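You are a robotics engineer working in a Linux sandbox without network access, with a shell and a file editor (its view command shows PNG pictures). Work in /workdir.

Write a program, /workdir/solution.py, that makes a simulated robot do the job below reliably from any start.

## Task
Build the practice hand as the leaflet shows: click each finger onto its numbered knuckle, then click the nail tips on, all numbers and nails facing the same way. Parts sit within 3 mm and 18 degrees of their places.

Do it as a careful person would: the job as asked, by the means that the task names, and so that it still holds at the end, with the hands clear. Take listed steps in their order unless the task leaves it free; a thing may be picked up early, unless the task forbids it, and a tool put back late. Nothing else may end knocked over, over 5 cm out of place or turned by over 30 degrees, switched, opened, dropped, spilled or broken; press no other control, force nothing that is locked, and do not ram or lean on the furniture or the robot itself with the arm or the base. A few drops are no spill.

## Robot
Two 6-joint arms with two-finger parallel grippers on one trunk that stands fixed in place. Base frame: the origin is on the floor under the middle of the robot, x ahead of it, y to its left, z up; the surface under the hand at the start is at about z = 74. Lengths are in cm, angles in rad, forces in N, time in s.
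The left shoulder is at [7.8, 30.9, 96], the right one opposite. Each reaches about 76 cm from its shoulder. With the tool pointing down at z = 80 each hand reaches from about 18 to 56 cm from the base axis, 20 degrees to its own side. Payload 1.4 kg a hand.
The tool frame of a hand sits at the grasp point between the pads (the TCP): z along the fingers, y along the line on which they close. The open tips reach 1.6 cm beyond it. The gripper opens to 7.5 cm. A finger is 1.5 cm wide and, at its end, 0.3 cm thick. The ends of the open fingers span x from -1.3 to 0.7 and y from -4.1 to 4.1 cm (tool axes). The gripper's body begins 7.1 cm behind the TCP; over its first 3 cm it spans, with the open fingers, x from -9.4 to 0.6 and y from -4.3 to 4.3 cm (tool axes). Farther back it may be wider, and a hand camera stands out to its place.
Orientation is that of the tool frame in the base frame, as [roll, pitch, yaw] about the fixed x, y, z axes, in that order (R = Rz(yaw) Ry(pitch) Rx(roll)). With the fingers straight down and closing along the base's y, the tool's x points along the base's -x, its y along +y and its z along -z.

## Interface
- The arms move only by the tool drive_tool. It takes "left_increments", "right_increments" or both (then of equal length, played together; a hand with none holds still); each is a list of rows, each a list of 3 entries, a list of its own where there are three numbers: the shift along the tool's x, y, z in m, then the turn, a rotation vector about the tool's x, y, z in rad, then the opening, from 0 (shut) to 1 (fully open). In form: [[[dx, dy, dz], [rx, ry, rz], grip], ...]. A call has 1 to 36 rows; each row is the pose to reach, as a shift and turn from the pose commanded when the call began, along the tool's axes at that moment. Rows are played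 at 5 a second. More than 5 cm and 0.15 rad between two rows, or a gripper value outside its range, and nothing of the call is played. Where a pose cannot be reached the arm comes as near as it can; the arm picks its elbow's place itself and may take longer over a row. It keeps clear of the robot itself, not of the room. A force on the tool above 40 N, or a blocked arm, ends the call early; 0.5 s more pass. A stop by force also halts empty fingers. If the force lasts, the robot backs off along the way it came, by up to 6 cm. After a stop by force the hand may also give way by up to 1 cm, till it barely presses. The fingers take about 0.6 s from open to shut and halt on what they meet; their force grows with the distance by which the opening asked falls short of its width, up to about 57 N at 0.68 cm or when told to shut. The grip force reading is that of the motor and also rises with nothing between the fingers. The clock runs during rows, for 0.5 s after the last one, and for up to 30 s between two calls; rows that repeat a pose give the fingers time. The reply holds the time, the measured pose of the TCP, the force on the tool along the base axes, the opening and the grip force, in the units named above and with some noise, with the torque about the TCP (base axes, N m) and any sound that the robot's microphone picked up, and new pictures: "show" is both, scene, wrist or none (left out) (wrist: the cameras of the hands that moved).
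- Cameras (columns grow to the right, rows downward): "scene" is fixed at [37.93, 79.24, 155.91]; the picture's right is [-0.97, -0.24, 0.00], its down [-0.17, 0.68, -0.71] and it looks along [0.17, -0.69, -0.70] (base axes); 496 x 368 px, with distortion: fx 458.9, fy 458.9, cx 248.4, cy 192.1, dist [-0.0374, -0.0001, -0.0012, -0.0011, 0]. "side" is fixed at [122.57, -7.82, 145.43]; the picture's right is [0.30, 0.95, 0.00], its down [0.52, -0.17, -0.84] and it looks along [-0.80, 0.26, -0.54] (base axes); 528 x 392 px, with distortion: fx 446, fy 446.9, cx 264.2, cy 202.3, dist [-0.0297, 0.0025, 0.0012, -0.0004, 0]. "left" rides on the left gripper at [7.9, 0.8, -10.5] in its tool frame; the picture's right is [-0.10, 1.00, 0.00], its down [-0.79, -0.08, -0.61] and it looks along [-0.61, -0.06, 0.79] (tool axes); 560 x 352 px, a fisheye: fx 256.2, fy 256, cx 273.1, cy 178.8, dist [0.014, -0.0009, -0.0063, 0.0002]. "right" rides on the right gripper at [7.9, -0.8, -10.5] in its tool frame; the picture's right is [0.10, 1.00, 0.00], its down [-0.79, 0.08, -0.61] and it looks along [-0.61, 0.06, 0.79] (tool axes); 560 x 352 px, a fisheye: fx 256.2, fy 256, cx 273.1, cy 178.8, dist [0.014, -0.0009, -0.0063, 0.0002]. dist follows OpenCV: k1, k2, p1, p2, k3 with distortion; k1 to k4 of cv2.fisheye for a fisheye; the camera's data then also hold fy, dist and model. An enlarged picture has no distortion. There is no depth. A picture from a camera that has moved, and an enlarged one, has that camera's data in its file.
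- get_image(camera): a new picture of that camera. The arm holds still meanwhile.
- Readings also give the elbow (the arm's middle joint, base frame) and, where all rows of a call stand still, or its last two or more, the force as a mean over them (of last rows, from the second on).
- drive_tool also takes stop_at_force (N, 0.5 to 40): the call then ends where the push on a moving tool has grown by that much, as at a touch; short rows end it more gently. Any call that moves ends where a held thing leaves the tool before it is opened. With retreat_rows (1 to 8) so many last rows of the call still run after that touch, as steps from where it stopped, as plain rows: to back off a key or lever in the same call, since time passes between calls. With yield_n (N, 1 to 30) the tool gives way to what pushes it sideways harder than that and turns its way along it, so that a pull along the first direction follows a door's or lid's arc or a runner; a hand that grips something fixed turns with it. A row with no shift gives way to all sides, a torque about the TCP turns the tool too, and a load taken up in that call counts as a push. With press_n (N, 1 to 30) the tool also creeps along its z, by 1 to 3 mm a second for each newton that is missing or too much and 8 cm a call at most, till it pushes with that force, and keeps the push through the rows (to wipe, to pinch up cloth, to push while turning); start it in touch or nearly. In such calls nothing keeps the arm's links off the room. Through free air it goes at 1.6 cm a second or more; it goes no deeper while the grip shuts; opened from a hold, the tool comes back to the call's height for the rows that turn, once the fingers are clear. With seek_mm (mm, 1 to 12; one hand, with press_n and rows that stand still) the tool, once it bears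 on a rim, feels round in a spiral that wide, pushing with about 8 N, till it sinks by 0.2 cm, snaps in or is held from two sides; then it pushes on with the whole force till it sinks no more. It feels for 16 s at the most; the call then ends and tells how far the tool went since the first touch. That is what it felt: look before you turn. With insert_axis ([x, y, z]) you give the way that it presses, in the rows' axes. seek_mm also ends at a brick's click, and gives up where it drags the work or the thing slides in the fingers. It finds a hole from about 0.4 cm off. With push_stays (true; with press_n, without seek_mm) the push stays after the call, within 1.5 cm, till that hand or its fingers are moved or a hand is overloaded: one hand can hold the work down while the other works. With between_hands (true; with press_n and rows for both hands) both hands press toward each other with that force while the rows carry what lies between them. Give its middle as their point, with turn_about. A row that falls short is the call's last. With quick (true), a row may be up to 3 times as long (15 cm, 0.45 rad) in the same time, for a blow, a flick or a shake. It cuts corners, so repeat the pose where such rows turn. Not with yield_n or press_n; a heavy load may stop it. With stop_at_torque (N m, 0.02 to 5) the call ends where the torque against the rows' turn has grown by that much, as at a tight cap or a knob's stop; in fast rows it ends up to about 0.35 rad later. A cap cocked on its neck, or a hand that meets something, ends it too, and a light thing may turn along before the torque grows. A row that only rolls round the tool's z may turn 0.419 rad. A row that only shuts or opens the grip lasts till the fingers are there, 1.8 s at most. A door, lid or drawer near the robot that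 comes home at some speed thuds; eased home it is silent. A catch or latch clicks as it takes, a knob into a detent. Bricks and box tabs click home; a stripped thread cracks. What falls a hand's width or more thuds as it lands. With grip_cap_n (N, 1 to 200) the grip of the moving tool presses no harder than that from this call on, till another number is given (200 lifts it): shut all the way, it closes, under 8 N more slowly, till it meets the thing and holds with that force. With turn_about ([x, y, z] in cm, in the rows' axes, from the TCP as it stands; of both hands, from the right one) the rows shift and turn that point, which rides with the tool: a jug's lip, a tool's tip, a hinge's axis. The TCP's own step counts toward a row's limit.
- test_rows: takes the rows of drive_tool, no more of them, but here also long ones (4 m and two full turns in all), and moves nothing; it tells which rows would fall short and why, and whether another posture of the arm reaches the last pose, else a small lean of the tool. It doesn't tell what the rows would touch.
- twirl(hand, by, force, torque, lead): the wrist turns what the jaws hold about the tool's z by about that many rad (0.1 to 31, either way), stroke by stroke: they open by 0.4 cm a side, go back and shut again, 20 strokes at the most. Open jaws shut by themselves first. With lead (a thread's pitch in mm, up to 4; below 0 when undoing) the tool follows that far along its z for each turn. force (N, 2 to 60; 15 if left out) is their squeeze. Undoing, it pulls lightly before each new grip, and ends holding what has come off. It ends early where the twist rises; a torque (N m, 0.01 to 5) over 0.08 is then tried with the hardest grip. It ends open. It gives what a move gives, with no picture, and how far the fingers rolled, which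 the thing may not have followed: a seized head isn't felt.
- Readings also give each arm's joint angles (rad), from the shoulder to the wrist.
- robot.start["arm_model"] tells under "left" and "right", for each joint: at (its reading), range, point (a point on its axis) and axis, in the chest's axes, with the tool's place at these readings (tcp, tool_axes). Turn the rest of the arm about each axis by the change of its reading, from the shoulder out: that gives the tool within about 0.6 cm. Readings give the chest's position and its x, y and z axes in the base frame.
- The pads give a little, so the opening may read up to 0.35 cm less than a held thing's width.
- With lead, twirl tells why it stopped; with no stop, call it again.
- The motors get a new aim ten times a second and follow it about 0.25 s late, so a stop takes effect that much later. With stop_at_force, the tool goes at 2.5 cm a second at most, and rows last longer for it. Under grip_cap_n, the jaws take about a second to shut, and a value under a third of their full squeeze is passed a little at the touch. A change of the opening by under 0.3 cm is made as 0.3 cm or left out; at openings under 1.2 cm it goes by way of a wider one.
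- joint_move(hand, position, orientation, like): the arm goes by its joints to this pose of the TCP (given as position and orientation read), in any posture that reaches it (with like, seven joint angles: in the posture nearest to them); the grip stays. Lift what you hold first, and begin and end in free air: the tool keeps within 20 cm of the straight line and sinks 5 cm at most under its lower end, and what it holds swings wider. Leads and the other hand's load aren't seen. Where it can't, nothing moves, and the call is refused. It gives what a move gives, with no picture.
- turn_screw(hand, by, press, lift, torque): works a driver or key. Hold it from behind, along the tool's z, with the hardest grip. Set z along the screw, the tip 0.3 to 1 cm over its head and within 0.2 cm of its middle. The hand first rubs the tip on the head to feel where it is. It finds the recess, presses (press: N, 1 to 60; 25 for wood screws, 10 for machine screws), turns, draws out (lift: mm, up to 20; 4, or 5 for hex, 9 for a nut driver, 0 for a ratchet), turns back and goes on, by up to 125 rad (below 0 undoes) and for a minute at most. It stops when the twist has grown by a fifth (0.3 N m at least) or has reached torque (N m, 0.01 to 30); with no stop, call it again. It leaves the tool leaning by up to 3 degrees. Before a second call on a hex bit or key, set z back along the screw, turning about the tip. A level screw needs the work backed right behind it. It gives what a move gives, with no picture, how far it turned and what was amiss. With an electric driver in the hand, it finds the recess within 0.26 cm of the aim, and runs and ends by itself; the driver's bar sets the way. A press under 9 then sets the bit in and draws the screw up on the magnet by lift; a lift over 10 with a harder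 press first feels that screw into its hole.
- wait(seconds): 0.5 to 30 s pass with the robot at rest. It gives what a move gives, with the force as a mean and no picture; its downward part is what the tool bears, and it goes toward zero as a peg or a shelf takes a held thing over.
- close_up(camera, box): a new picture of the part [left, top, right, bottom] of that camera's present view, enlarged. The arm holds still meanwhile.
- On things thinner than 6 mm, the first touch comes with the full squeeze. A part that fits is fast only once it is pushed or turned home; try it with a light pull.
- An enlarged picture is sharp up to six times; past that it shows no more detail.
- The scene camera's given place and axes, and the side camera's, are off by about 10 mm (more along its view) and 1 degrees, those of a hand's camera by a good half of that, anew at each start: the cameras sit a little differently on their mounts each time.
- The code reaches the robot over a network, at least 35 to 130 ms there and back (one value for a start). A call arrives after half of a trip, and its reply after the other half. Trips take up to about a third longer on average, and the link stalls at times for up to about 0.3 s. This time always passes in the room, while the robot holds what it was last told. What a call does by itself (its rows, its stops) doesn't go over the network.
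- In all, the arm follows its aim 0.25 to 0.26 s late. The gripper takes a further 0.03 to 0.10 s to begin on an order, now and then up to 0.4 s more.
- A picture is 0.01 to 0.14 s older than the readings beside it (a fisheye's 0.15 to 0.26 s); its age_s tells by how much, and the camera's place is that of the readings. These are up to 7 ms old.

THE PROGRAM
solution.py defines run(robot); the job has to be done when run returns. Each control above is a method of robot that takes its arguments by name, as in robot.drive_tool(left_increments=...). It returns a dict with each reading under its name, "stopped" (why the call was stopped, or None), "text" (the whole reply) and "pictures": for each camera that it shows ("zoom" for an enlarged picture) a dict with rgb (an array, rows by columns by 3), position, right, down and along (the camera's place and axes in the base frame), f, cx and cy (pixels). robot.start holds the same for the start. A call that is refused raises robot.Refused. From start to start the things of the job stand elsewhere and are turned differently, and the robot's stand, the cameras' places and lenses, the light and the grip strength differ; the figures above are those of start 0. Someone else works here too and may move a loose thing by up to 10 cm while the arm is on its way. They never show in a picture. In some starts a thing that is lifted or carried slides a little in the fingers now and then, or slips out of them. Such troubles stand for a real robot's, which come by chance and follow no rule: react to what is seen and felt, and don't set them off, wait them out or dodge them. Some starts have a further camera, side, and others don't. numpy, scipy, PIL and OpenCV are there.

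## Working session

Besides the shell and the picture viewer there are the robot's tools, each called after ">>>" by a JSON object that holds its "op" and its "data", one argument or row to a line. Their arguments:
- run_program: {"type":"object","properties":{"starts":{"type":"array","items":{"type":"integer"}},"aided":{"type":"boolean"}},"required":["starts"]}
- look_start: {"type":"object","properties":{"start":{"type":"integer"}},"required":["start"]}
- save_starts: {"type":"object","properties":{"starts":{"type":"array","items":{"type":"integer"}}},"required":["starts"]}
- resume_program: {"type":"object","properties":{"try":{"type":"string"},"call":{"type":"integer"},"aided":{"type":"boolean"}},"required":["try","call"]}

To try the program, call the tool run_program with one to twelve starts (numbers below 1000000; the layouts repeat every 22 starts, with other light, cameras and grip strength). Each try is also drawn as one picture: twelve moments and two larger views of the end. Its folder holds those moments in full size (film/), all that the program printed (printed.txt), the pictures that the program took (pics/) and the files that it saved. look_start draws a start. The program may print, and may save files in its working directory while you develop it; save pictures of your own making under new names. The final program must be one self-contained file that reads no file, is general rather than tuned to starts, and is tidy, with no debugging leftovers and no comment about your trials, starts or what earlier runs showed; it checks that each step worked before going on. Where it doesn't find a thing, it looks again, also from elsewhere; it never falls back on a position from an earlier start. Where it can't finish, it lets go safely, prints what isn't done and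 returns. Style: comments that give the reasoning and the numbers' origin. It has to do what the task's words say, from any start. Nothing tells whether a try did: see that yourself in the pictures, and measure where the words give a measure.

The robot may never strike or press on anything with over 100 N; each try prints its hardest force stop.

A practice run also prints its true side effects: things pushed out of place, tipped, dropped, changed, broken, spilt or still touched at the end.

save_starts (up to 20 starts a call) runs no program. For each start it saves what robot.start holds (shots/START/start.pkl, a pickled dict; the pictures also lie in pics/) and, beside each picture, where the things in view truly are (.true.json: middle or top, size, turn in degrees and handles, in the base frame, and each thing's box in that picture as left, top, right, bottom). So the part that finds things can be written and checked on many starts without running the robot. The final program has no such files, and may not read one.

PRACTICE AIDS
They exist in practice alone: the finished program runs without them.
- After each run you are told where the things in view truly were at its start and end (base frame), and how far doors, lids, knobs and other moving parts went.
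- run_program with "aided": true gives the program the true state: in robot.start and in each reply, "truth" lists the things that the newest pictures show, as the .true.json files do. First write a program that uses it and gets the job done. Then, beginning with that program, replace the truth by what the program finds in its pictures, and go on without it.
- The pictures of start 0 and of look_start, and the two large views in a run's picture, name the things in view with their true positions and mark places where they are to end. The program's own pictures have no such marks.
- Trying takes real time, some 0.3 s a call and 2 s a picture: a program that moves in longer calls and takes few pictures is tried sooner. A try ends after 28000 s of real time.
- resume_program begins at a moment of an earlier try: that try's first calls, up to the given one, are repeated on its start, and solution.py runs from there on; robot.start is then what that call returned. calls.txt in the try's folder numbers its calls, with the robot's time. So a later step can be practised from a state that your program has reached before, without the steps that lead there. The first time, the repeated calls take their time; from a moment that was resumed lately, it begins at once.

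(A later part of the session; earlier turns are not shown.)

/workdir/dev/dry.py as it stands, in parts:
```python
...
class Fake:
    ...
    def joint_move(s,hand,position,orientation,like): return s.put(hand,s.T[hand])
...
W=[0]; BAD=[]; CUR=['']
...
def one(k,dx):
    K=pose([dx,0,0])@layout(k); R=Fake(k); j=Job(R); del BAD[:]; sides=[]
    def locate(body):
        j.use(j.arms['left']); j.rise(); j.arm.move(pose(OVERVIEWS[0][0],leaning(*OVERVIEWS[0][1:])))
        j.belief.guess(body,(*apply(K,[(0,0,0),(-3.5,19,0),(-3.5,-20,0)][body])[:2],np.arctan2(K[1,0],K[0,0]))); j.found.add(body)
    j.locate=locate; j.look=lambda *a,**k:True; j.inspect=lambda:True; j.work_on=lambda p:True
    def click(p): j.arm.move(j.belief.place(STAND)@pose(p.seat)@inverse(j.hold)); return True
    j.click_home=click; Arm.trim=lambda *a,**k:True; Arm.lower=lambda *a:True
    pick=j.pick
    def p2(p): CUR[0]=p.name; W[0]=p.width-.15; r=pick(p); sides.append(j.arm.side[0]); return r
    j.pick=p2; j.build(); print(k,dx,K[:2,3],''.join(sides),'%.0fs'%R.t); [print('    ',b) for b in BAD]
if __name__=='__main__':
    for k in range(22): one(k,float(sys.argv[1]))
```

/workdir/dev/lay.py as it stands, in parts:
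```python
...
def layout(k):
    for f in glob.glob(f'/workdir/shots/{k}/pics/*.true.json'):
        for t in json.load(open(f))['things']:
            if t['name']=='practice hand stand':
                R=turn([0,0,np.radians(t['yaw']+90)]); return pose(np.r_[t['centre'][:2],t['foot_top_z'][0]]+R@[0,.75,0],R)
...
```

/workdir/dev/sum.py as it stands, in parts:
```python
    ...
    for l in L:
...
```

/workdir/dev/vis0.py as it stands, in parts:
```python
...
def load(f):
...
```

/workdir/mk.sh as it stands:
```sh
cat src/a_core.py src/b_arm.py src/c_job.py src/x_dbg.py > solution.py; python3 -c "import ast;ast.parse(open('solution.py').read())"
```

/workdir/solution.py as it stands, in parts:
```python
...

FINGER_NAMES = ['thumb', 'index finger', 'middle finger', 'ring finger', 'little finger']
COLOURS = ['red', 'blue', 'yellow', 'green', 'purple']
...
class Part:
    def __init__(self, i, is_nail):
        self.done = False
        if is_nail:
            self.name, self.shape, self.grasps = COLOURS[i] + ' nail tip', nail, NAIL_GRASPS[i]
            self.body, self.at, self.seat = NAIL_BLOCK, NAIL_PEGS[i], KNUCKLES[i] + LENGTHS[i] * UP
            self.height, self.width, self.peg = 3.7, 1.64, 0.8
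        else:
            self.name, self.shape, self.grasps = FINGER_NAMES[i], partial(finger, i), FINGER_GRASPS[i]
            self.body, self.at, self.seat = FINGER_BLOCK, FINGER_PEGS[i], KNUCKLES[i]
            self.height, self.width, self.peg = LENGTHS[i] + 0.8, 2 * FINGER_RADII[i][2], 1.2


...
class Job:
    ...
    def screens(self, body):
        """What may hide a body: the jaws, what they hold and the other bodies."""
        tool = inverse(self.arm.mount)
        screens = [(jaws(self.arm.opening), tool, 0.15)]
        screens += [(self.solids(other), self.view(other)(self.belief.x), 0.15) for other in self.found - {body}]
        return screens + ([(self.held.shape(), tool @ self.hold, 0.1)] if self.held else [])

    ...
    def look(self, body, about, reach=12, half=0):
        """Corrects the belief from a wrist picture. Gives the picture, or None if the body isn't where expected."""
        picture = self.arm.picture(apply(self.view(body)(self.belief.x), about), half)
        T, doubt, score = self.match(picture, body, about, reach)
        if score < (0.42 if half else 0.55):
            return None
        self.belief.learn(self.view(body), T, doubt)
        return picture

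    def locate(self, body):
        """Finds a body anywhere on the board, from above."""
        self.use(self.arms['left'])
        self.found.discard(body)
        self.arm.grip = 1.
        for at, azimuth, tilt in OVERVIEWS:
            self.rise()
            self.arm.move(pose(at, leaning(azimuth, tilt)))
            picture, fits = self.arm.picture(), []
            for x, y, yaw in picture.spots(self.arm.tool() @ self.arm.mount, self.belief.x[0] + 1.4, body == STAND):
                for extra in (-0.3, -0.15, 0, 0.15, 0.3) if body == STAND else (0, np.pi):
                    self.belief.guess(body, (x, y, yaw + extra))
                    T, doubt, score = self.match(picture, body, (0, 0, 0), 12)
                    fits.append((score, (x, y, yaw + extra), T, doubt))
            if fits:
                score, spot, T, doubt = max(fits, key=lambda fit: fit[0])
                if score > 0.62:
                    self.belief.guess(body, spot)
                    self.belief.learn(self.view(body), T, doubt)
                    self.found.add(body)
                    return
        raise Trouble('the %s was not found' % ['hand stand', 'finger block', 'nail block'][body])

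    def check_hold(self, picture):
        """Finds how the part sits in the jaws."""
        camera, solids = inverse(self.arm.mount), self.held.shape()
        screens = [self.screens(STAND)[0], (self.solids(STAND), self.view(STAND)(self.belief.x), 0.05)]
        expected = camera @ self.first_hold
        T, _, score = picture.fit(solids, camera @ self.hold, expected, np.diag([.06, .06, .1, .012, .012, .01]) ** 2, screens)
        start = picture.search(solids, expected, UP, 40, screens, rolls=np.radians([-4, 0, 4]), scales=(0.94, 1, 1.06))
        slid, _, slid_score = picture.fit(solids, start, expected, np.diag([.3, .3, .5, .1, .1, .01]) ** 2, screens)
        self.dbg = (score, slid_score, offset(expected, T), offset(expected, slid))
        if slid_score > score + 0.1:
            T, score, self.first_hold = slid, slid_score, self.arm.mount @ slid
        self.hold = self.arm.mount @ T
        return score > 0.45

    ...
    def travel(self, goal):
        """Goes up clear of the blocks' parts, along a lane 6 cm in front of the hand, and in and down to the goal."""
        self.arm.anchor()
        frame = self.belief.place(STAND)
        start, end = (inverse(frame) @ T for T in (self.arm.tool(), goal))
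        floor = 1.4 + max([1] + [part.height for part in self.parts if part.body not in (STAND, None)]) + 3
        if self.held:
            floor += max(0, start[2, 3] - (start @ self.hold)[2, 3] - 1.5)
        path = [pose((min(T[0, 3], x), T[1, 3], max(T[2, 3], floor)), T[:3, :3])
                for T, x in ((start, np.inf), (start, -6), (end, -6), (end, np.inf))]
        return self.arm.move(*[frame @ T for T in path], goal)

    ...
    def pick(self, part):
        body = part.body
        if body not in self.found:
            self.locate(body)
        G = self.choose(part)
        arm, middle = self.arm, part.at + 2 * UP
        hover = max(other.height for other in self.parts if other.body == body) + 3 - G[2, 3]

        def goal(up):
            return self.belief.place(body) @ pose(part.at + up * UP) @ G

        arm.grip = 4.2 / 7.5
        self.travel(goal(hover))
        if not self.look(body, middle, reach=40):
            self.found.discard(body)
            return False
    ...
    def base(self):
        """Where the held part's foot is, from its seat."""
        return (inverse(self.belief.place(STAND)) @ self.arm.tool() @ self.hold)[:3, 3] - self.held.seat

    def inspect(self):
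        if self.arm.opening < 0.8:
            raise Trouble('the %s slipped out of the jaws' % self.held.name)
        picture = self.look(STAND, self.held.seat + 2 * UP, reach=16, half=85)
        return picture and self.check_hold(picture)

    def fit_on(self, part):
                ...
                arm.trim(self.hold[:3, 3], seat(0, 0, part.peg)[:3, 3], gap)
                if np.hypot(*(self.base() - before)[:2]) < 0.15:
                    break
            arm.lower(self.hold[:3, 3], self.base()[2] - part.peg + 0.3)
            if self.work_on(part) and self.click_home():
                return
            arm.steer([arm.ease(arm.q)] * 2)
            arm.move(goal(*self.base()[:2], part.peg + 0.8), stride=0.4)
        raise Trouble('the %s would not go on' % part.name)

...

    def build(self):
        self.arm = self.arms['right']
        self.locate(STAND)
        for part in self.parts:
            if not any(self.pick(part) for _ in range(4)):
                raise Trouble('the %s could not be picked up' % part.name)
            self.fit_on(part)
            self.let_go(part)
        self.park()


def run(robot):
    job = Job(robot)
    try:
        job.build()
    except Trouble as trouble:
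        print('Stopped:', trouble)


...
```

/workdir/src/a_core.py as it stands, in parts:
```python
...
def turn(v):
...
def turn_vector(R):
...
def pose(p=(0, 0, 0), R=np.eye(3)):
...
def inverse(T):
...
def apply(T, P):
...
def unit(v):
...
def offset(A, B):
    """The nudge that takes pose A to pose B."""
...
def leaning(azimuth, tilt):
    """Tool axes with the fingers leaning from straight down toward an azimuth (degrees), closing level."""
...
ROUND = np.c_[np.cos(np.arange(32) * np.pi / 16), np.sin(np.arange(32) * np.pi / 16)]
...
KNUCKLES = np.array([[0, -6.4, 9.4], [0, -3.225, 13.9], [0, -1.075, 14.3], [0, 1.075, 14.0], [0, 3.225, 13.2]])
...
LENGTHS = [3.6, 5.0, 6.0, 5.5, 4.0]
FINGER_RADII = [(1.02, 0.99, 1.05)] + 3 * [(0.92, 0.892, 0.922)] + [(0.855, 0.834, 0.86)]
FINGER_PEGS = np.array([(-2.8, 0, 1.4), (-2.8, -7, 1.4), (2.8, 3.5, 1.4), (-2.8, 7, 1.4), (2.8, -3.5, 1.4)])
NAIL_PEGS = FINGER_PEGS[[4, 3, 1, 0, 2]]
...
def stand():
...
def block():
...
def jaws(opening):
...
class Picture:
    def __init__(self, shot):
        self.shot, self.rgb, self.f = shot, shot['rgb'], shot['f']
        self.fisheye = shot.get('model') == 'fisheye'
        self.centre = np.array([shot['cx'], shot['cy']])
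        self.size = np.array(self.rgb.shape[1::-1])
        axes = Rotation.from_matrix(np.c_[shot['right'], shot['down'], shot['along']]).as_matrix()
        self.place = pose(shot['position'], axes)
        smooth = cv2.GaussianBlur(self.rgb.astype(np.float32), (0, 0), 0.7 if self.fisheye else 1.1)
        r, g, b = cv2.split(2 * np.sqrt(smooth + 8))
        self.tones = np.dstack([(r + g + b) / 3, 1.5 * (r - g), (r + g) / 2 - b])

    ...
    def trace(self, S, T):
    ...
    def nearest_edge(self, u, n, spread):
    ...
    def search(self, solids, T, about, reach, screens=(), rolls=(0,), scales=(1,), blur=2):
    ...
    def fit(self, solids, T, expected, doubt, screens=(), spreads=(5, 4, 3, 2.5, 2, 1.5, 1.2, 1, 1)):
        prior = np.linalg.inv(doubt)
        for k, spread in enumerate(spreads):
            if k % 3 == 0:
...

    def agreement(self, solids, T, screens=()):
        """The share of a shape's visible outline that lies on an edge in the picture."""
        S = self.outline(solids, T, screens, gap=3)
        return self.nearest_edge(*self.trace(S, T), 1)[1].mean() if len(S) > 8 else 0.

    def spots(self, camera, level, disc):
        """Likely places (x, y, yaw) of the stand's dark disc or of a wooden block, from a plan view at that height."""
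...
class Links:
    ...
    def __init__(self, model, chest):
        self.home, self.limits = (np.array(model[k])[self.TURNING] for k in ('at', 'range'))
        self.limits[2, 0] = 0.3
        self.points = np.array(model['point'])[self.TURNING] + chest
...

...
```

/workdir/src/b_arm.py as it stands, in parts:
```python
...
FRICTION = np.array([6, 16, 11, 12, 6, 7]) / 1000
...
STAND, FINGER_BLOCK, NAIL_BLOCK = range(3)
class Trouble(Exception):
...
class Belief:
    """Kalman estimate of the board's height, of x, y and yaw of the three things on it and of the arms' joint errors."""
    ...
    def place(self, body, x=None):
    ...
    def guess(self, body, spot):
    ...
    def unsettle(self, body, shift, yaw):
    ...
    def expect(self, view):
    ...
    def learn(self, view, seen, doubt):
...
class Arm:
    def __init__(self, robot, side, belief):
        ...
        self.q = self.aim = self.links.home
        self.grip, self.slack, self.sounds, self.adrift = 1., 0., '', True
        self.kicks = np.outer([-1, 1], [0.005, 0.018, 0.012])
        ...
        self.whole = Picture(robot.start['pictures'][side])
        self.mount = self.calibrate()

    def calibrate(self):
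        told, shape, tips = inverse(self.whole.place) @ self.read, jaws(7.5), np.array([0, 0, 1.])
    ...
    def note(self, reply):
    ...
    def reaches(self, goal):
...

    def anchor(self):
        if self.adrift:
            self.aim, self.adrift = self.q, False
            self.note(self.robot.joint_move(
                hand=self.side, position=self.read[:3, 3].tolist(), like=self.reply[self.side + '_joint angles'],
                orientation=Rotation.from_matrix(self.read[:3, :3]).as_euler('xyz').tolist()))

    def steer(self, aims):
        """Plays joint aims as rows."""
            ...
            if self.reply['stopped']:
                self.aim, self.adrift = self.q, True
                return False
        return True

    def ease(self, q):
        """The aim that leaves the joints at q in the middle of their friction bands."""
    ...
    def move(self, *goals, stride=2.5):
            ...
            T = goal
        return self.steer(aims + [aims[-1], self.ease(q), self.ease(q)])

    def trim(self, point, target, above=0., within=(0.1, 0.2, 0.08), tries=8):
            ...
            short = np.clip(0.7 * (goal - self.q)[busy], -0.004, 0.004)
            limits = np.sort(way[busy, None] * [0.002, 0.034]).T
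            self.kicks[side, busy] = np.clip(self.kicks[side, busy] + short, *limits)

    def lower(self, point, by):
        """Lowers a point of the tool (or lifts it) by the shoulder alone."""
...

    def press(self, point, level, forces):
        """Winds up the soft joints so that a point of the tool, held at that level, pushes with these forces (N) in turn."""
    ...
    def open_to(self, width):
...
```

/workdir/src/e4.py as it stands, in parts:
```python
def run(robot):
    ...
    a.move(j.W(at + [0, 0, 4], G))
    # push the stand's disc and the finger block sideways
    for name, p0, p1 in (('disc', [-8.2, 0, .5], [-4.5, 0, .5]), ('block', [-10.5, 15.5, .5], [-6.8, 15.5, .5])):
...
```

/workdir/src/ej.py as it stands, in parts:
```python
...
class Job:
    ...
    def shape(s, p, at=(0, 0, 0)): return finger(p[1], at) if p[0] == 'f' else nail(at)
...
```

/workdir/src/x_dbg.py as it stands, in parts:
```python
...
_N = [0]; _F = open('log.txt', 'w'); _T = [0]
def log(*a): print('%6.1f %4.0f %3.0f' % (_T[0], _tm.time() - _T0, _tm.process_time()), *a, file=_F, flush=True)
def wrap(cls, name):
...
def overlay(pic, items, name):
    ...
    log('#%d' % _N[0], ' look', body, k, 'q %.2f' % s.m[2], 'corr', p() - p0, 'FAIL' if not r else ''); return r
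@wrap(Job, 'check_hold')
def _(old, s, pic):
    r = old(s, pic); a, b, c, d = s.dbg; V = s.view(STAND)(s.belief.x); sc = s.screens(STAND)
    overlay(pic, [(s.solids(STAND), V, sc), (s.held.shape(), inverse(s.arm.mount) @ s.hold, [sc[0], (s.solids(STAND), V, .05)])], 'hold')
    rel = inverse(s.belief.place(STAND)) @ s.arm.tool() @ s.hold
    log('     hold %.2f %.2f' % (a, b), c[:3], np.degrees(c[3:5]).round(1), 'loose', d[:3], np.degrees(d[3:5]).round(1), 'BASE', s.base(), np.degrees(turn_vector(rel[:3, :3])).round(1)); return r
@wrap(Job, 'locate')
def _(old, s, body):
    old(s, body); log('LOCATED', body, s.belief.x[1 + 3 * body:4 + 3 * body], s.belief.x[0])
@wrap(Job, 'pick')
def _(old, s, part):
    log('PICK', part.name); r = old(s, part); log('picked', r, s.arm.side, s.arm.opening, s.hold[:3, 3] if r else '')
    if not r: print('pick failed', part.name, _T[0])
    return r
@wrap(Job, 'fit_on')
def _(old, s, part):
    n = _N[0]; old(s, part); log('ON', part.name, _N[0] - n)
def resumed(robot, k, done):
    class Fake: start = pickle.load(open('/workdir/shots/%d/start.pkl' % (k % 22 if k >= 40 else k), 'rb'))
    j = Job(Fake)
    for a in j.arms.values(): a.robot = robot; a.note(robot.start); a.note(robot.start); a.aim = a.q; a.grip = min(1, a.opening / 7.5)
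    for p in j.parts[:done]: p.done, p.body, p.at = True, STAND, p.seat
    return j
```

View /workdir/pics/a.png

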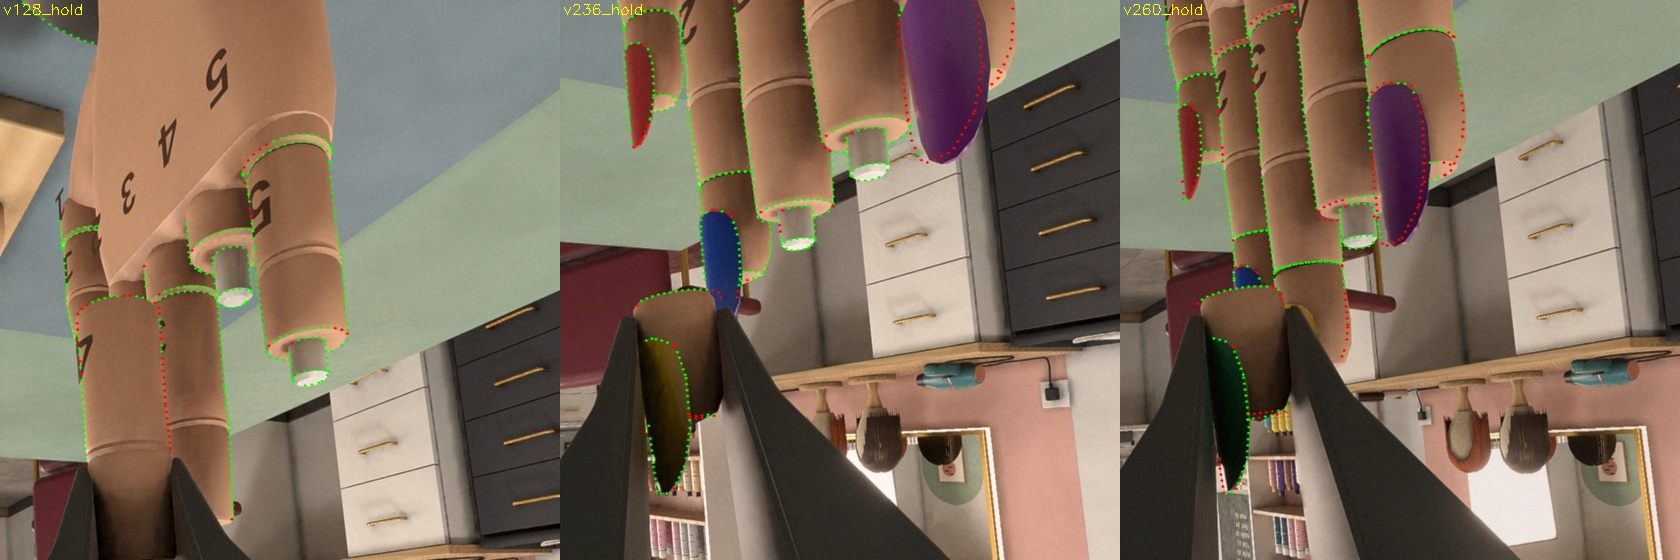

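```bash
cd /workdir; cp -r src src_022; python3 - <<'E'
s=open('src/a_core.py').read()
s=s.replace("""        smooth = cv2.GaussianBlur(""","""        self.grain = 1 if self.fisheye else 1.7
        smooth = cv2.GaussianBlur(""")
s=s.replace("""        for k, spread in enumerate(spreads):""","""        for k, spread in enumerate(np.maximum(spreads, self.grain)):""")
s=s.replace("self.nearest_edge(*self.trace(S, T), 1)[1]","self.nearest_edge(*self.trace(S, T), self.grain)[1]")
s=s.replace("self.limits[2, 0] = 0.3","self.limits[2, 0] = 0.4")
open('src/a_core.py','w').write(s)
s=open('src/b_arm.py').read()
s=s.replace("self.grip, self.slack, self.sounds, self.adrift = 1., 0., '', True","self.grip, self.slack, self.sounds = 1., 0., ''")
s=s.replace("""        self.mount = self.calibrate()
""","""        self.mount = self.calibrate()
        self.anchor()
""")
a=s.index("    def anchor(self):"); b=s.index("    def steer(")
s=s[:a]+'''    def anchor(self):
        self.aim = self.q
        self.note(self.robot.joint_move(
            hand=self.side, position=self.read[:3, 3].tolist(), like=self.reply[self.side + '_joint angles'],
            orientation=Rotation.from_matrix(self.read[:3, :3]).as_euler('xyz').tolist()))

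'''+s[b:]
s=s.replace("                self.aim, self.adrift = self.q, True\n","                self.anchor()\n")
s=s.replace("return self.steer(aims + [aims[-1], self.ease(q), self.ease(q)])","return self.steer(aims + [aims[-1]] + [self.ease(q)] * (2 if q[2] > 0.9 else 5))")
s=s.replace("""            limits = np.sort(way[busy, None] * [0.002, 0.034]).T""","""            limits = np.sort(way[busy, None] * FRICTION[busy, None] * [0.25, 2]).T""")
s=s.replace("""    def lower(self, point, by):""","""    def relax(self):
        return self.steer([self.ease(self.q)] * 2)

    def lower(self, point, by):""")
open('src/b_arm.py','w').write(s)
E
cat > src/c_job.py <<'E'


# ---------------------------------------------------------------- the job

FINGER_NAMES = ['thumb', 'index finger', 'middle finger', 'ring finger', 'little finger']
COLOURS = ['red', 'blue', 'yellow', 'green', 'purple']
BODY_NAMES = ['hand stand', 'finger block', 'nail block']
ORDER = [0, 1, 4, 2, 3]

FINGER_GRASPS = [[('left', 5, 45, .7, 2.9)],
                 [('left', -20, 42, .6, 3.7)],
                 [('left', -58, 44, 1.05, 4.9), ('left', -45, 50, 1.15, 5.5)],
                 [('left', -64, 45, 1.05, 5.2), ('left', -54, 45, 1.1, 5.25)],
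                 [('left', -45, 42, .75, 3.2)]]
NAIL_GRASPS = [[('right', 14, 48, .9, 1.9), ('left', 3, 48, .9, 1.9)],
               [('right', 60, 51, 1.05, 1.9), ('left', -68, 35, .3, 2.1), ('left', -60, 35, .3, 2.1)],
               [('left', -62, 48, 1, 1.9)],
               [('left', -66, 48, 1, 1.9), ('left', -60, 48, 1, 1.9)],
               [('left', -60, 48, 1, 1.9)]]
OVERVIEWS = [((36, 15, 103), 0, 15), ((34, -2, 103), -25, 20), ((34, -6, 103), 35, 20), ((36, 38, 103), 0, 15),
             ((40, 0, 105), 30, 30), ((42, 15, 106), 0, 25)]
UP = np.array([0, 0, 1.])


class Part:
    def __init__(self, i, is_nail):
        self.done = False
        if is_nail:
            self.name, self.shape, self.grasps = COLOURS[i] + ' nail tip', nail, NAIL_GRASPS[i]
            self.home, self.at, self.seat = NAIL_BLOCK, NAIL_PEGS[i], KNUCKLES[i] + LENGTHS[i] * UP
            self.height, self.width, self.peg = 3.7, 1.68, 0.8
        else:
            self.name, self.shape, self.grasps = FINGER_NAMES[i], partial(finger, i), FINGER_GRASPS[i]
            self.home, self.at, self.seat = FINGER_BLOCK, FINGER_PEGS[i], KNUCKLES[i]
            self.height, self.width, self.peg = LENGTHS[i] + 0.8, 2 * FINGER_RADII[i][2], 1.2
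        self.body = self.home


def grasp(azimuth, tilt, ahead, height):
    return pose(turn([0, 0, np.radians(azimuth)]) @ [-ahead, 0, height], leaning(azimuth, tilt))


def circling(force):
    sides = 3 * np.c_[ROUND[::4], np.zeros(8)]
    return [-0.6 * force * UP, *(sides - force * UP), sides[0] - force * UP, -force * UP, -6 * UP]


def ramp(peak):
    return np.outer(np.r_[np.linspace(6, peak, 6)[1:], peak, np.linspace(peak, 4, 4)[1:]], -UP)


class Job:
    def __init__(self, robot):
        self.belief = Belief()
        self.arms = {side: Arm(robot, side, self.belief) for side in ('left', 'right')}
        self.arm = self.arms['right']
        self.parts = [Part(i, is_nail) for is_nail in (False, True) for i in ORDER]
        self.bodies = [stand(),
                       block() + [peg(at, 0.4, 1.0, 0.12) for at in FINGER_PEGS],
                       block() + [peg(at, 0.34, 0.6, 0.1) for at in NAIL_PEGS]]
        self.found = set()
        self.held = self.hold = self.first_hold = None

    # ---- seeing

    def solids(self, body, without=None):
        return self.bodies[body] + [solid for part in self.parts if part.body == body and part is not without
                                    for solid in part.shape(part.at)]

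    def view(self, body):
        return lambda x: inverse(self.arm.tool(x) @ self.arm.mount) @ self.belief.place(body, x)

    def screens(self, body):
        """What may hide a body: the jaws, what they hold and the other bodies."""
        tool = inverse(self.arm.mount)
        screens = [(jaws(self.arm.opening), tool, 0.15)]
        screens += [(self.solids(other), self.view(other)(self.belief.x), 0.15) for other in self.found - {body}]
        return screens + ([(self.held.shape(), tool @ self.hold, 0.1)] if self.held else [])

    def match(self, picture, body, about, reach):
        expected, _, doubt = self.belief.expect(self.view(body))
        solids, screens, wide = self.solids(body), self.screens(body), reach > 20
        start = picture.search(solids, expected, about, reach, screens, rolls=np.radians([-6, -3, 0, 3, 6] if wide else [0]),
                               scales=(0.94, 1, 1.06) if wide else (0.97, 1, 1.03))
        return max((picture.fit(solids, T, expected, doubt, screens) for T in (expected, start)), key=lambda fit: fit[2])

    def shows(self, picture, part, T):
        """How well a picture shows a part in its place on its body, which is at T in the camera's axes."""
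        screens = self.screens(part.body) + [(self.solids(part.body, without=part), T, 0.02)]
        return picture.agreement(part.shape(part.at), T, screens)

    def look(self, body, about, reach=12, half=0):
        """Corrects the belief from a wrist picture. Gives the picture, or None if the body isn't where expected."""
        picture = self.arm.picture(apply(self.view(body)(self.belief.x), about), half)
        T, doubt, score = self.match(picture, body, about, reach)
        if score < (0.5 if half else 0.55):
            return None
        self.belief.learn(self.view(body), T, doubt)
        return picture

    def recognise(self, picture, body):
        """Seeks a body all over a picture of the board."""
        fits = []
        for x, y, yaw in picture.spots(self.arm.tool() @ self.arm.mount, self.belief.x[0] + 1.4, body == STAND):
            for extra in (-0.3, -0.15, 0, 0.15, 0.3) if body == STAND else (0, np.pi):
                self.belief.guess(body, (x, y, yaw + extra))
                T, doubt, score = self.match(picture, body, (0, 0, 0), 12)
                parts = [self.shows(picture, part, T) for part in self.parts if part.body == body]
                fits.append((score if body == STAND or not parts else (score + np.mean(parts)) / 2, (x, y, yaw + extra), T, doubt))
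        self.dbg = sorted([round(float(f[0]), 2) for f in fits])[::-1]
        score, spot, T, doubt = max(fits, key=lambda fit: fit[0], default=(0, None, None, None))
        if score > 0.6:
            self.belief.guess(body, spot)
            self.belief.learn(self.view(body), T, doubt)
            self.found.add(body)
        return body in self.found

    def locate(self, body):
        """Finds a body anywhere on the board, from above."""
        self.found.discard(body)
        if not self.held:
            self.use(self.arms['left'])
        for at, azimuth, tilt in OVERVIEWS:
            goal = pose(at, leaning(azimuth, tilt))
            if self.arm.reaches(goal):
                self.rise()
                self.arm.move(goal)
                if self.recognise(self.arm.picture(), body):
                    return
        raise Trouble('the %s was not found' % BODY_NAMES[body])

    def check_hold(self, picture):
        """Finds how the part sits in the jaws."""
        camera, solids = inverse(self.arm.mount), self.held.shape()
        screens = [self.screens(STAND)[0], (self.solids(STAND), self.view(STAND)(self.belief.x), 0.05)]
        expected, doubt = camera @ self.first_hold, np.diag([.06, .06, .1, .012, .012, .01]) ** 2
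        start = picture.search(solids, expected, UP, 50, screens, rolls=np.radians([-8, -4, 0, 4, 8]), scales=(0.94, 1, 1.06))
        fits = [picture.fit(solids, T, expected, doubt * widen ** 2, screens)
                for T, widen in ((camera @ self.hold, 1), (camera @ self.hold, 2.5), (start, 7))]
        best = max(fit[2] for fit in fits)
        k = next(k for k, fit in enumerate(fits) if fit[2] > best - 0.1)
        self.dbg = (k, [f[2] for f in fits], offset(expected, fits[k][0]), offset(expected, fits[2][0]))
        if best > 0.45:
            self.hold = self.arm.mount @ fits[k][0]
            if k:
                self.first_hold = self.hold

    # ---- moving about

    def rise(self):
        T = self.arm.tool()
        if T[2, 3] < 101:
            self.arm.move(pose((103 - T[2, 3]) * UP) @ T)

    def park(self):
        self.rise()
        self.arm.move(pose((26, 48 if self.arm.side == 'left' else -48, 103), leaning(0, 10)))

    def use(self, arm):
        if arm is not self.arm:
            self.park()
            self.arm = arm

    def travel(self, goal):
        """Goes up clear of the blocks' parts, along a lane 6 cm in front of the hand, and in and down to the goal."""
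        frame = self.belief.place(STAND)
        start, end = (inverse(frame) @ T for T in (self.arm.tool(), goal))
        floor = 1.4 + max([1] + [part.height for part in self.parts if part.body not in (STAND, None)]) + 3
        if self.held:
            floor += max(0, start[2, 3] - (start @ self.hold)[2, 3] - 1.5)
        path = [pose((min(T[0, 3], x), T[1, 3], max(T[2, 3], floor)), T[:3, :3])
                for T, x in ((start, np.inf), (start, -6), (end, -6), (end, np.inf))]
        arrived = self.arm.move(*[frame @ T for T in path], goal)
        self.check_grip()
        return arrived and np.linalg.norm(offset(goal, self.arm.tool())[:3]) < 2.5

    def approach(self, body, goal, about):
        """Goes to a pose near a body and sees that the body is still there."""
        for _ in range(3):
            if self.travel(goal()) and self.look(body, about, reach=40):
                return
            self.locate(body)
        raise Trouble('the %s could not be reached' % BODY_NAMES[body])

    # ---- taking a part

    def choose(self, part):
        for side, *numbers in part.grasps:
            G = grasp(*numbers)
            ends = [self.belief.place(part.body) @ pose(part.at), self.belief.place(STAND) @ pose(part.seat)]
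            if all(self.arms[side].reaches(pose(up * UP) @ T @ G) for T in ends for up in (0, 5)):
                break
        self.use(self.arms[side])
        return G

    def close_on(self, part, G):
        """Brings the open jaws, which stand about the part, to the grasp G and shuts them. Tells if the grasp is good."""
        arm, body, middle = self.arm, part.body, part.at + 2 * UP
        for _ in range(3):
            if not self.look(body, middle):
                return False
            goal = self.belief.place(body) @ pose(part.at) @ G
            if np.linalg.norm(offset(arm.tool(), goal)[3:]) > 0.025:
                arm.move(goal)
            before = arm.tool()
            if arm.trim(np.zeros(3), goal[:3, 3], within=(0.15, 0.12, 0.1)) and np.linalg.norm(offset(before, arm.tool())[:3]) < 0.3:
                break
        arm.open_to(0)
        self.belief.unsettle(body, 0.1, 0.01)
        if abs(arm.opening + 0.15 - part.width) > 0.3 or not self.look(body, middle):
            return False
        self.hold = self.first_hold = inverse(arm.tool()) @ self.belief.place(body) @ pose(part.at)
        miss = inverse(self.hold)[:3, 3] - G[:3, 3]
        self.dbg = miss[:2] @ unit(G[:2, 2]), miss[2]
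        return abs(miss[:2] @ unit(G[:2, 2])) < 0.22 and abs(miss[2]) < 0.3

    def pick(self, part):
        body = part.body
        if body not in self.found:
            self.locate(body)
        G = self.choose(part)
        hover = max(other.height for other in self.parts if other.body == body) + 3 - G[2, 3]

        def goal(up=hover):
            return self.belief.place(body) @ pose(part.at + up * UP) @ G

        for _ in range(3):
            self.use(self.arms[self.arm.side])
            self.arm.grip = 4.2 / 7.5
            self.approach(body, goal, part.at + 2 * UP)
            self.arm.move(goal(), goal(0), stride=1.2)
            for _ in range(2):
                if self.close_on(part, G):
                    self.held, part.body = part, None
                    self.arm.move(pose(2 * UP) @ self.arm.tool(), stride=0.4)
                    self.belief.unsettle(body, 0.1, 0.01)
                    return
                self.arm.open_to(4.2)
            self.arm.move(pose(hover * UP) @ self.arm.tool(), stride=1.2)
        raise Trouble('the %s could not be picked up' % part.name)

    def check_grip(self):
        if self.held and self.arm.opening < 0.8:
            part, self.held = self.held, None
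            raise Trouble('the %s slipped out of the jaws' % part.name)

    # ---- putting it on

    def base(self):
        """Where the held part's foot is, from its seat."""
        return (inverse(self.belief.place(STAND)) @ self.arm.tool() @ self.hold)[:3, 3] - self.held.seat

    def seat(self, *shift):
        return self.belief.place(STAND) @ pose(self.held.seat + shift)

    def goal(self, *shift):
        return self.seat(*shift) @ inverse(self.hold)

    def inspect(self):
        self.check_grip()
        between = self.held.seat + self.base() * 0.6 + 0.2 * self.held.height * UP
        picture = self.look(STAND, between, reach=16, half=95)
        if picture:
            self.check_hold(picture)
        return picture

    def line_up(self, aside):
        """Brings the part's foot 0.5 cm over its peg."""
        arm, peg = self.arm, self.held.peg
        for _ in range(4):
            if not self.inspect():
                return False
            if np.linalg.norm(offset(arm.tool(), self.goal(0, 0, 0))[3:]) > 0.03:
                arm.move(self.goal(*aside, peg + 0.8))
            before = self.base()
            arm.trim(self.hold[:3, 3], self.seat(*aside, peg)[:3, 3], above=0.5)
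            if np.hypot(*(self.base() - before)[:2]) < 0.15:
                break
        return np.hypot(*(self.base()[:2] - aside)) < 0.25

    def press_home(self):
        first = None
        for k, forces in enumerate([*map(circling, (6, 9, 13)), *map(ramp, (16, 22, 27, 31, 35))]):
            if k in (1, 2) and self.base()[2] < 0.35:
                continue
            level = self.seat(0, 0, max(0.15, self.base()[2] - 0.2))[2, 3]
            self.arm.press(self.hold[:3, 3], level, forces)
            self.belief.unsettle(STAND, 0.03, 0.005)
            self.check_grip()
            height, astray = self.base()[2], np.hypot(*self.base()[:2]) > 0.6
            first = height if first is None else first
            if 'snap' in self.arm.sounds:
                return True
            if astray or k >= 4 and height > max(0.35, first - 0.15):
                break
        return False

    def fit_on(self, part):
        arm = self.arm
        arm.sounds = ''
        for shift in (0, 0.22, -0.22, 0, 0.4, -0.4):
            if shift == 0:
                self.approach(STAND, lambda: self.goal(-3, 0, part.peg + 1), part.seat)
                self.inspect()
                arm.move(self.goal(-1.5, 0, part.peg + 0.8), self.goal(0, 0, part.peg + 0.8), stride=0.7)
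            ahead = unit((inverse(self.belief.place(STAND)) @ arm.tool())[:2, 2])
            if self.line_up(shift * ahead):
                arm.lower(self.hold[:3, 3], self.base()[2] - part.peg + 0.3)
                if self.press_home():
                    return
                arm.relax()
            for _ in range(3):
                if self.base()[2] < part.peg + 0.3:
                    arm.move(self.goal(*self.base()[:2], part.peg + 0.9), stride=0.4)
        raise Trouble('the %s would not go on' % part.name)

    def let_go(self, part):
        arm = self.arm
        arm.relax()
        arm.open_to(part.width + 0.4)
        part.body, part.at, self.held = STAND, part.seat, None
        frame = self.belief.place(STAND)
        T = inverse(frame) @ arm.tool()
        clear = part.seat[2] + part.height + 2.5 - T[2, 3]
        arm.move(frame @ pose((-0.3, 0, clear)) @ T, frame @ pose((-4, 0, clear)) @ T, stride=0.8)
        picture = self.look(STAND, part.seat + 2 * UP, reach=16, half=95)
        self.dbg = picture and [self.shows(picture, part, self.view(STAND)(self.belief.x) @ pose(z * UP)) for z in (0, .4)]
        part.done = True

    def put_down(self):
        """Stands the held part on the free middle strip of its block."""
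        part = self.held

        def goal(up=5):
            return self.belief.place(part.home) @ pose((0, part.at[1], 1.4 + up)) @ inverse(self.hold)

        self.approach(part.home, goal, (0, part.at[1], 1.4))
        self.arm.move(goal(), goal(-0.3), stride=0.8)
        self.arm.open_to(part.width + 1)
        self.held = None

    def build(self):
        self.locate(STAND)
        for part in self.parts:
            self.pick(part)
            self.fit_on(part)
            self.let_go(part)


def run(robot):
    job = Job(robot)
    try:
        job.build()
    except (Trouble, robot.Refused) as trouble:
        print('Stopped:', trouble)
        if job.held:
            job.put_down()
    job.park()
    undone = [part.name for part in job.parts if not part.done]
    if undone:
        print('Not put on:', ', '.join(undone))
E
python3 - <<'E'
s=open('/workdir/src/c_job.py').read()
s=s.replace("""        G = self.choose(part)
        hover = max(other.height for other in self.parts if other.body == body) + 3 - G[2, 3]

        def goal(up=hover):""","""        G = self.choose(part)
        hover = max(other.height for other in self.parts if other.body == body) + 3 - G[2, 3]

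        def goal(up=hover):""")
s=s.replace("            self.use(self.arms[self.arm.side])\n","")
s=s.replace("""        self.found.discard(body)
        if not self.held:
            self.use(self.arms['left'])
        for at""","""        self.found.discard(body)
        for at""")
s=s.replace("""        if body not in self.found:
            self.locate(body)
        G =""","""        if body not in self.found:
            self.locate(body)
        G =""")
s=s.replace("""    def build(self):
        self.locate(STAND)""","""    def build(self):
        self.use(self.arms['left'])
        self.locate(STAND)""")
open('/workdir/src/c_job.py','w').write(s)
s=open('/workdir/src/x_dbg.py').read()
a=s.index("@wrap(Job, 'check_hold')"); b=s.index("def resumed")
s=s[:a]+'''@wrap(Job, 'check_hold')
def _(old, s, pic):
    r = old(s, pic); k, sc_, c, d = s.dbg; V = s.view(STAND)(s.belief.x); sc = s.screens(STAND)
    overlay(pic, [(s.solids(STAND), V, sc), (s.held.shape(), inverse(s.arm.mount) @ s.hold, [sc[0], (s.solids(STAND), V, .05)])], 'hold')
    rel = inverse(s.belief.place(STAND)) @ s.arm.tool() @ s.hold
    log('     hold', k, np.array(sc_), c[:3], np.degrees(c[3:5]).round(1), 'loose', d[:3], np.degrees(d[3:5]).round(1), 'BASE', s.base(), np.degrees(turn_vector(rel[:3, :3])).round(1)); return r
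@wrap(Job, 'recognise')
def _(old, s, pic, body):
    r = old(s, pic, body); log('LOCATED' if r else 'locate FAIL', body, s.dbg[:6], s.belief.x[1 + 3 * body:4 + 3 * body], s.belief.x[0]); return r
@wrap(Job, 'close_on')
def _(old, s, part, G):
    s.dbg = (); r = old(s, part, G); log('closed', r if r else 'FAIL', s.arm.side, s.arm.opening, np.array(s.dbg)); return r
@wrap(Job, 'pick')
def _(old, s, part):
    log('PICK', part.name); old(s, part)
@wrap(Job, 'line_up')
def _(old, s, aside):
    r = old(s, aside); log('lined', r if r else 'FAIL', aside, s.base()); return r
@wrap(Job, 'fit_on')
def _(old, s, part):
    n = _N[0]; old(s, part); log('ON', part.name, _N[0] - n)
@wrap(Job, 'let_go')
def _(old, s, part):
    old(s, part); log('shown', part.name, np.array(s.dbg))
def resumed(robot, k, done):
    class Fake: start = pickle.load(open('/workdir/shots/%d/start.pkl' % (k % 22 if k >= 40 else k), 'rb'))
    keep = Arm.anchor; Arm.anchor = lambda s: None; j = Job(Fake); Arm.anchor = keep
    for a in j.arms.values(): a.robot = robot; a.note(robot.start); a.note(robot.start); a.aim = a.q; a.grip = min(1, a.opening / 7.5)
    for a in j.arms.values(): a.anchor()
    j.arm = j.arms['left']
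    for p in j.parts[:done]: p.done, p.body, p.at = True, STAND, p.seat
    return j
'''
open('/workdir/src/x_dbg.py','w').write(s)
s=open('/workdir/dev/sum.py').read()
s=s.replace("""        m=re.search(r'hold (\\S+) (\\S+) ',l)
        if m and (float(m.group(2))>float(m.group(1))+.1 or float(m.group(1))<.5): print('     ',l[:170])""","""        m=re.search(r'hold (\\d) \\[(.*?)\\]',l)
        if m and (m.group(1)=='2' or max(map(float,m.group(2).split()))<.45): print('     ',l[:170])""")
open('/workdir/dev/sum.py','w').write(s)
s=open('/workdir/dev/dry.py').read()
a=s.index("    def locate(body):"); b=s.index("if __name__")
s=s[:a]+'''    def locate(body):
        j.rise(); j.arm.move(pose(OVERVIEWS[0][0],leaning(*OVERVIEWS[0][1:])))
        j.belief.guess(body,(*apply(K,[(0,0,0),(-3.5,19,0),(-3.5,-20,0)][body])[:2],np.arctan2(K[1,0],K[0,0]))); j.found.add(body)
    j.locate=locate; j.look=lambda *a,**k:True; j.inspect=lambda:True; j.shows=lambda *a:1; j.line_up=lambda a:True
    def click(): j.arm.move(j.goal(0,0,0)); return True
    def close(p,G): j.arm.open_to(0); j.hold=inverse(G); return True
    j.press_home=click; j.close_on=close; Arm.trim=lambda *a,**k:True; Arm.lower=lambda *a:True
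    pick=j.pick
    def p2(p): CUR[0]=p.name; W[0]=p.width-.15; pick(p); sides.append(j.arm.side[0]+str(int(round(np.degrees(np.arctan2(*inverse(j.hold)[1::-1,2]))))))
    j.pick=p2; j.build(); j.park(); print(k,dx,K[:2,3],' '.join(sides[2:]),'%.0fs'%R.t); [print('    ',b) for b in BAD]
'''+s[b:]
open('/workdir/dev/dry.py','w').write(s)
E
sh mk.sh; time python3 dev/dry.py 0; python3 - <<'E'
exec(open('/workdir/dev/dry.py').read().split("if __name__")[0])
j=Job(Fake(0))
for at,az,t in OVERVIEWS: print(at,[a.reaches(pose(at,leaning(az,t))) for a in j.arms.values()])
E
```

```text
0 0.0 [51.89  6.85] l-45 l-58 l-64 r14 r60 l-60 l-62 l-66 276s
1 0.0 [52.7  17.35] l-45 l-58 l-64 r14 l-68 l-60 l-62 l-66 281s
2 0.0 [51.13 11.35] l-45 l-58 l-64 r14 r60 l-60 l-62 l-66 278s
3 0.0 [51.99 14.95] l-45 l-58 l-64 r14 r60 l-60 l-62 l-66 279s
4 0.0 [51.33 17.65] l-45 l-58 l-64 r14 r60 l-60 l-62 l-66 278s
5 0.0 [56.14 28.05] l-45 l-45 l-54 l3 l-60 l-60 l-62 l-60 269s
     green nail tip right miss 0.4 at [ 26.55  -5.94 103.  ] q [0.76 0.29 1.3  1.54 1.56 0.76]
     ring finger left miss 0.2 at [50.61 55.27 85.5 ] q [-0.68  1.23  0.47  1.54  0.79 -1.71]
     ring finger left miss 0.2 at [50.61 55.27 85.5 ] q [-0.68  1.23  0.47  1.54  0.79 -1.71]
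     ring finger left miss 0.4 at [50.61 55.27 86.65] q [-0.68  1.19  0.49  1.54  0.79 -1.71]
6 0.0 [51.43  7.75] l-45 l-58 l-64 r14 r60 l-60 l-62 l-66 278s
7 0.0 [51.67 22.75] l-45 l-58 l-64 l3 l-68 l-60 l-62 l-66 266s
     green nail tip right miss 0.5 at [ 26.91  -5.27 103.  ] q [0.78 0.31 1.27 1.54 1.58 0.77]
8 0.0 [51.97  3.45] l-45 l-58 l-64 r14 r60 l-60 l-62 l-66 278s
9 0.0 [51.97  9.55] l-45 l-58 l-64 r14 r60 l-60 l-62 l-66 277s
10 0.0 [51.36 19.55] l-45 l-58 l-64 r14 l-68 l-60 l-62 l-66 276s
11 0.0 [52.01 17.15] l-45 l-58 l-64 r14 r60 l-60 l-62 l-66 281s
12 0.0 [47.29  8.95] l-45 l-58 l-64 r14 r60 l-60 l-62 l-66 277s
13 0.0 [51.69 17.95] l-45 l-58 l-64 r14 r60 l-60 l-62 l-66 282s
14 0.0 [47.03 11.85] l-45 l-58 l-64 r14 r60 l-60 l-62 l-66 276s
15 0.0 [46.41 11.95] l-45 l-58 l-64 r14 r60 l-60 l-62 l-66 278s
16 0.0 [51.79 19.95] l-45 l-58 l-64 r14 l-68 l-60 l-62 l-66 282s
     blue nail tip right miss 0.6 at [ 47.28  13.01 103.  ] q [0.9  0.95 0.4  1.04 2.03 0.46]
17 0.0 [51.3   4.25] l-45 l-58 l-64 r14 r60 l-60 l-62 l-66 276s
18 0.0 [51.9  12.75] l-45 l-58 l-64 r14 r60 l-60 l-62 l-66 278s
19 0.0 [47.03 14.05] l-45 l-58 l-64 r14 r60 l-60 l-62 l-66 279s
20 0.0 [51.2  17.45] l-45 l-58 l-64 r14 r60 l-60 l-62 l-66 281s
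21 0.0 [47.19 12.15] l-45 l-58 l-64 r14 r60 l-60 l-62 l-66 277s
(36, 15, 103) [np.True_, np.False_]
(34, -2, 103) [np.True_, np.False_]
(34, -6, 103) [np.False_, np.True_]
(36, 38, 103) [np.True_, np.False_]
(40, 0, 105) [np.False_, np.True_]
(42, 15, 106) [np.True_, np.False_]
real	0m31.040s
user	0m30.515s
sys	0m0.127s
```

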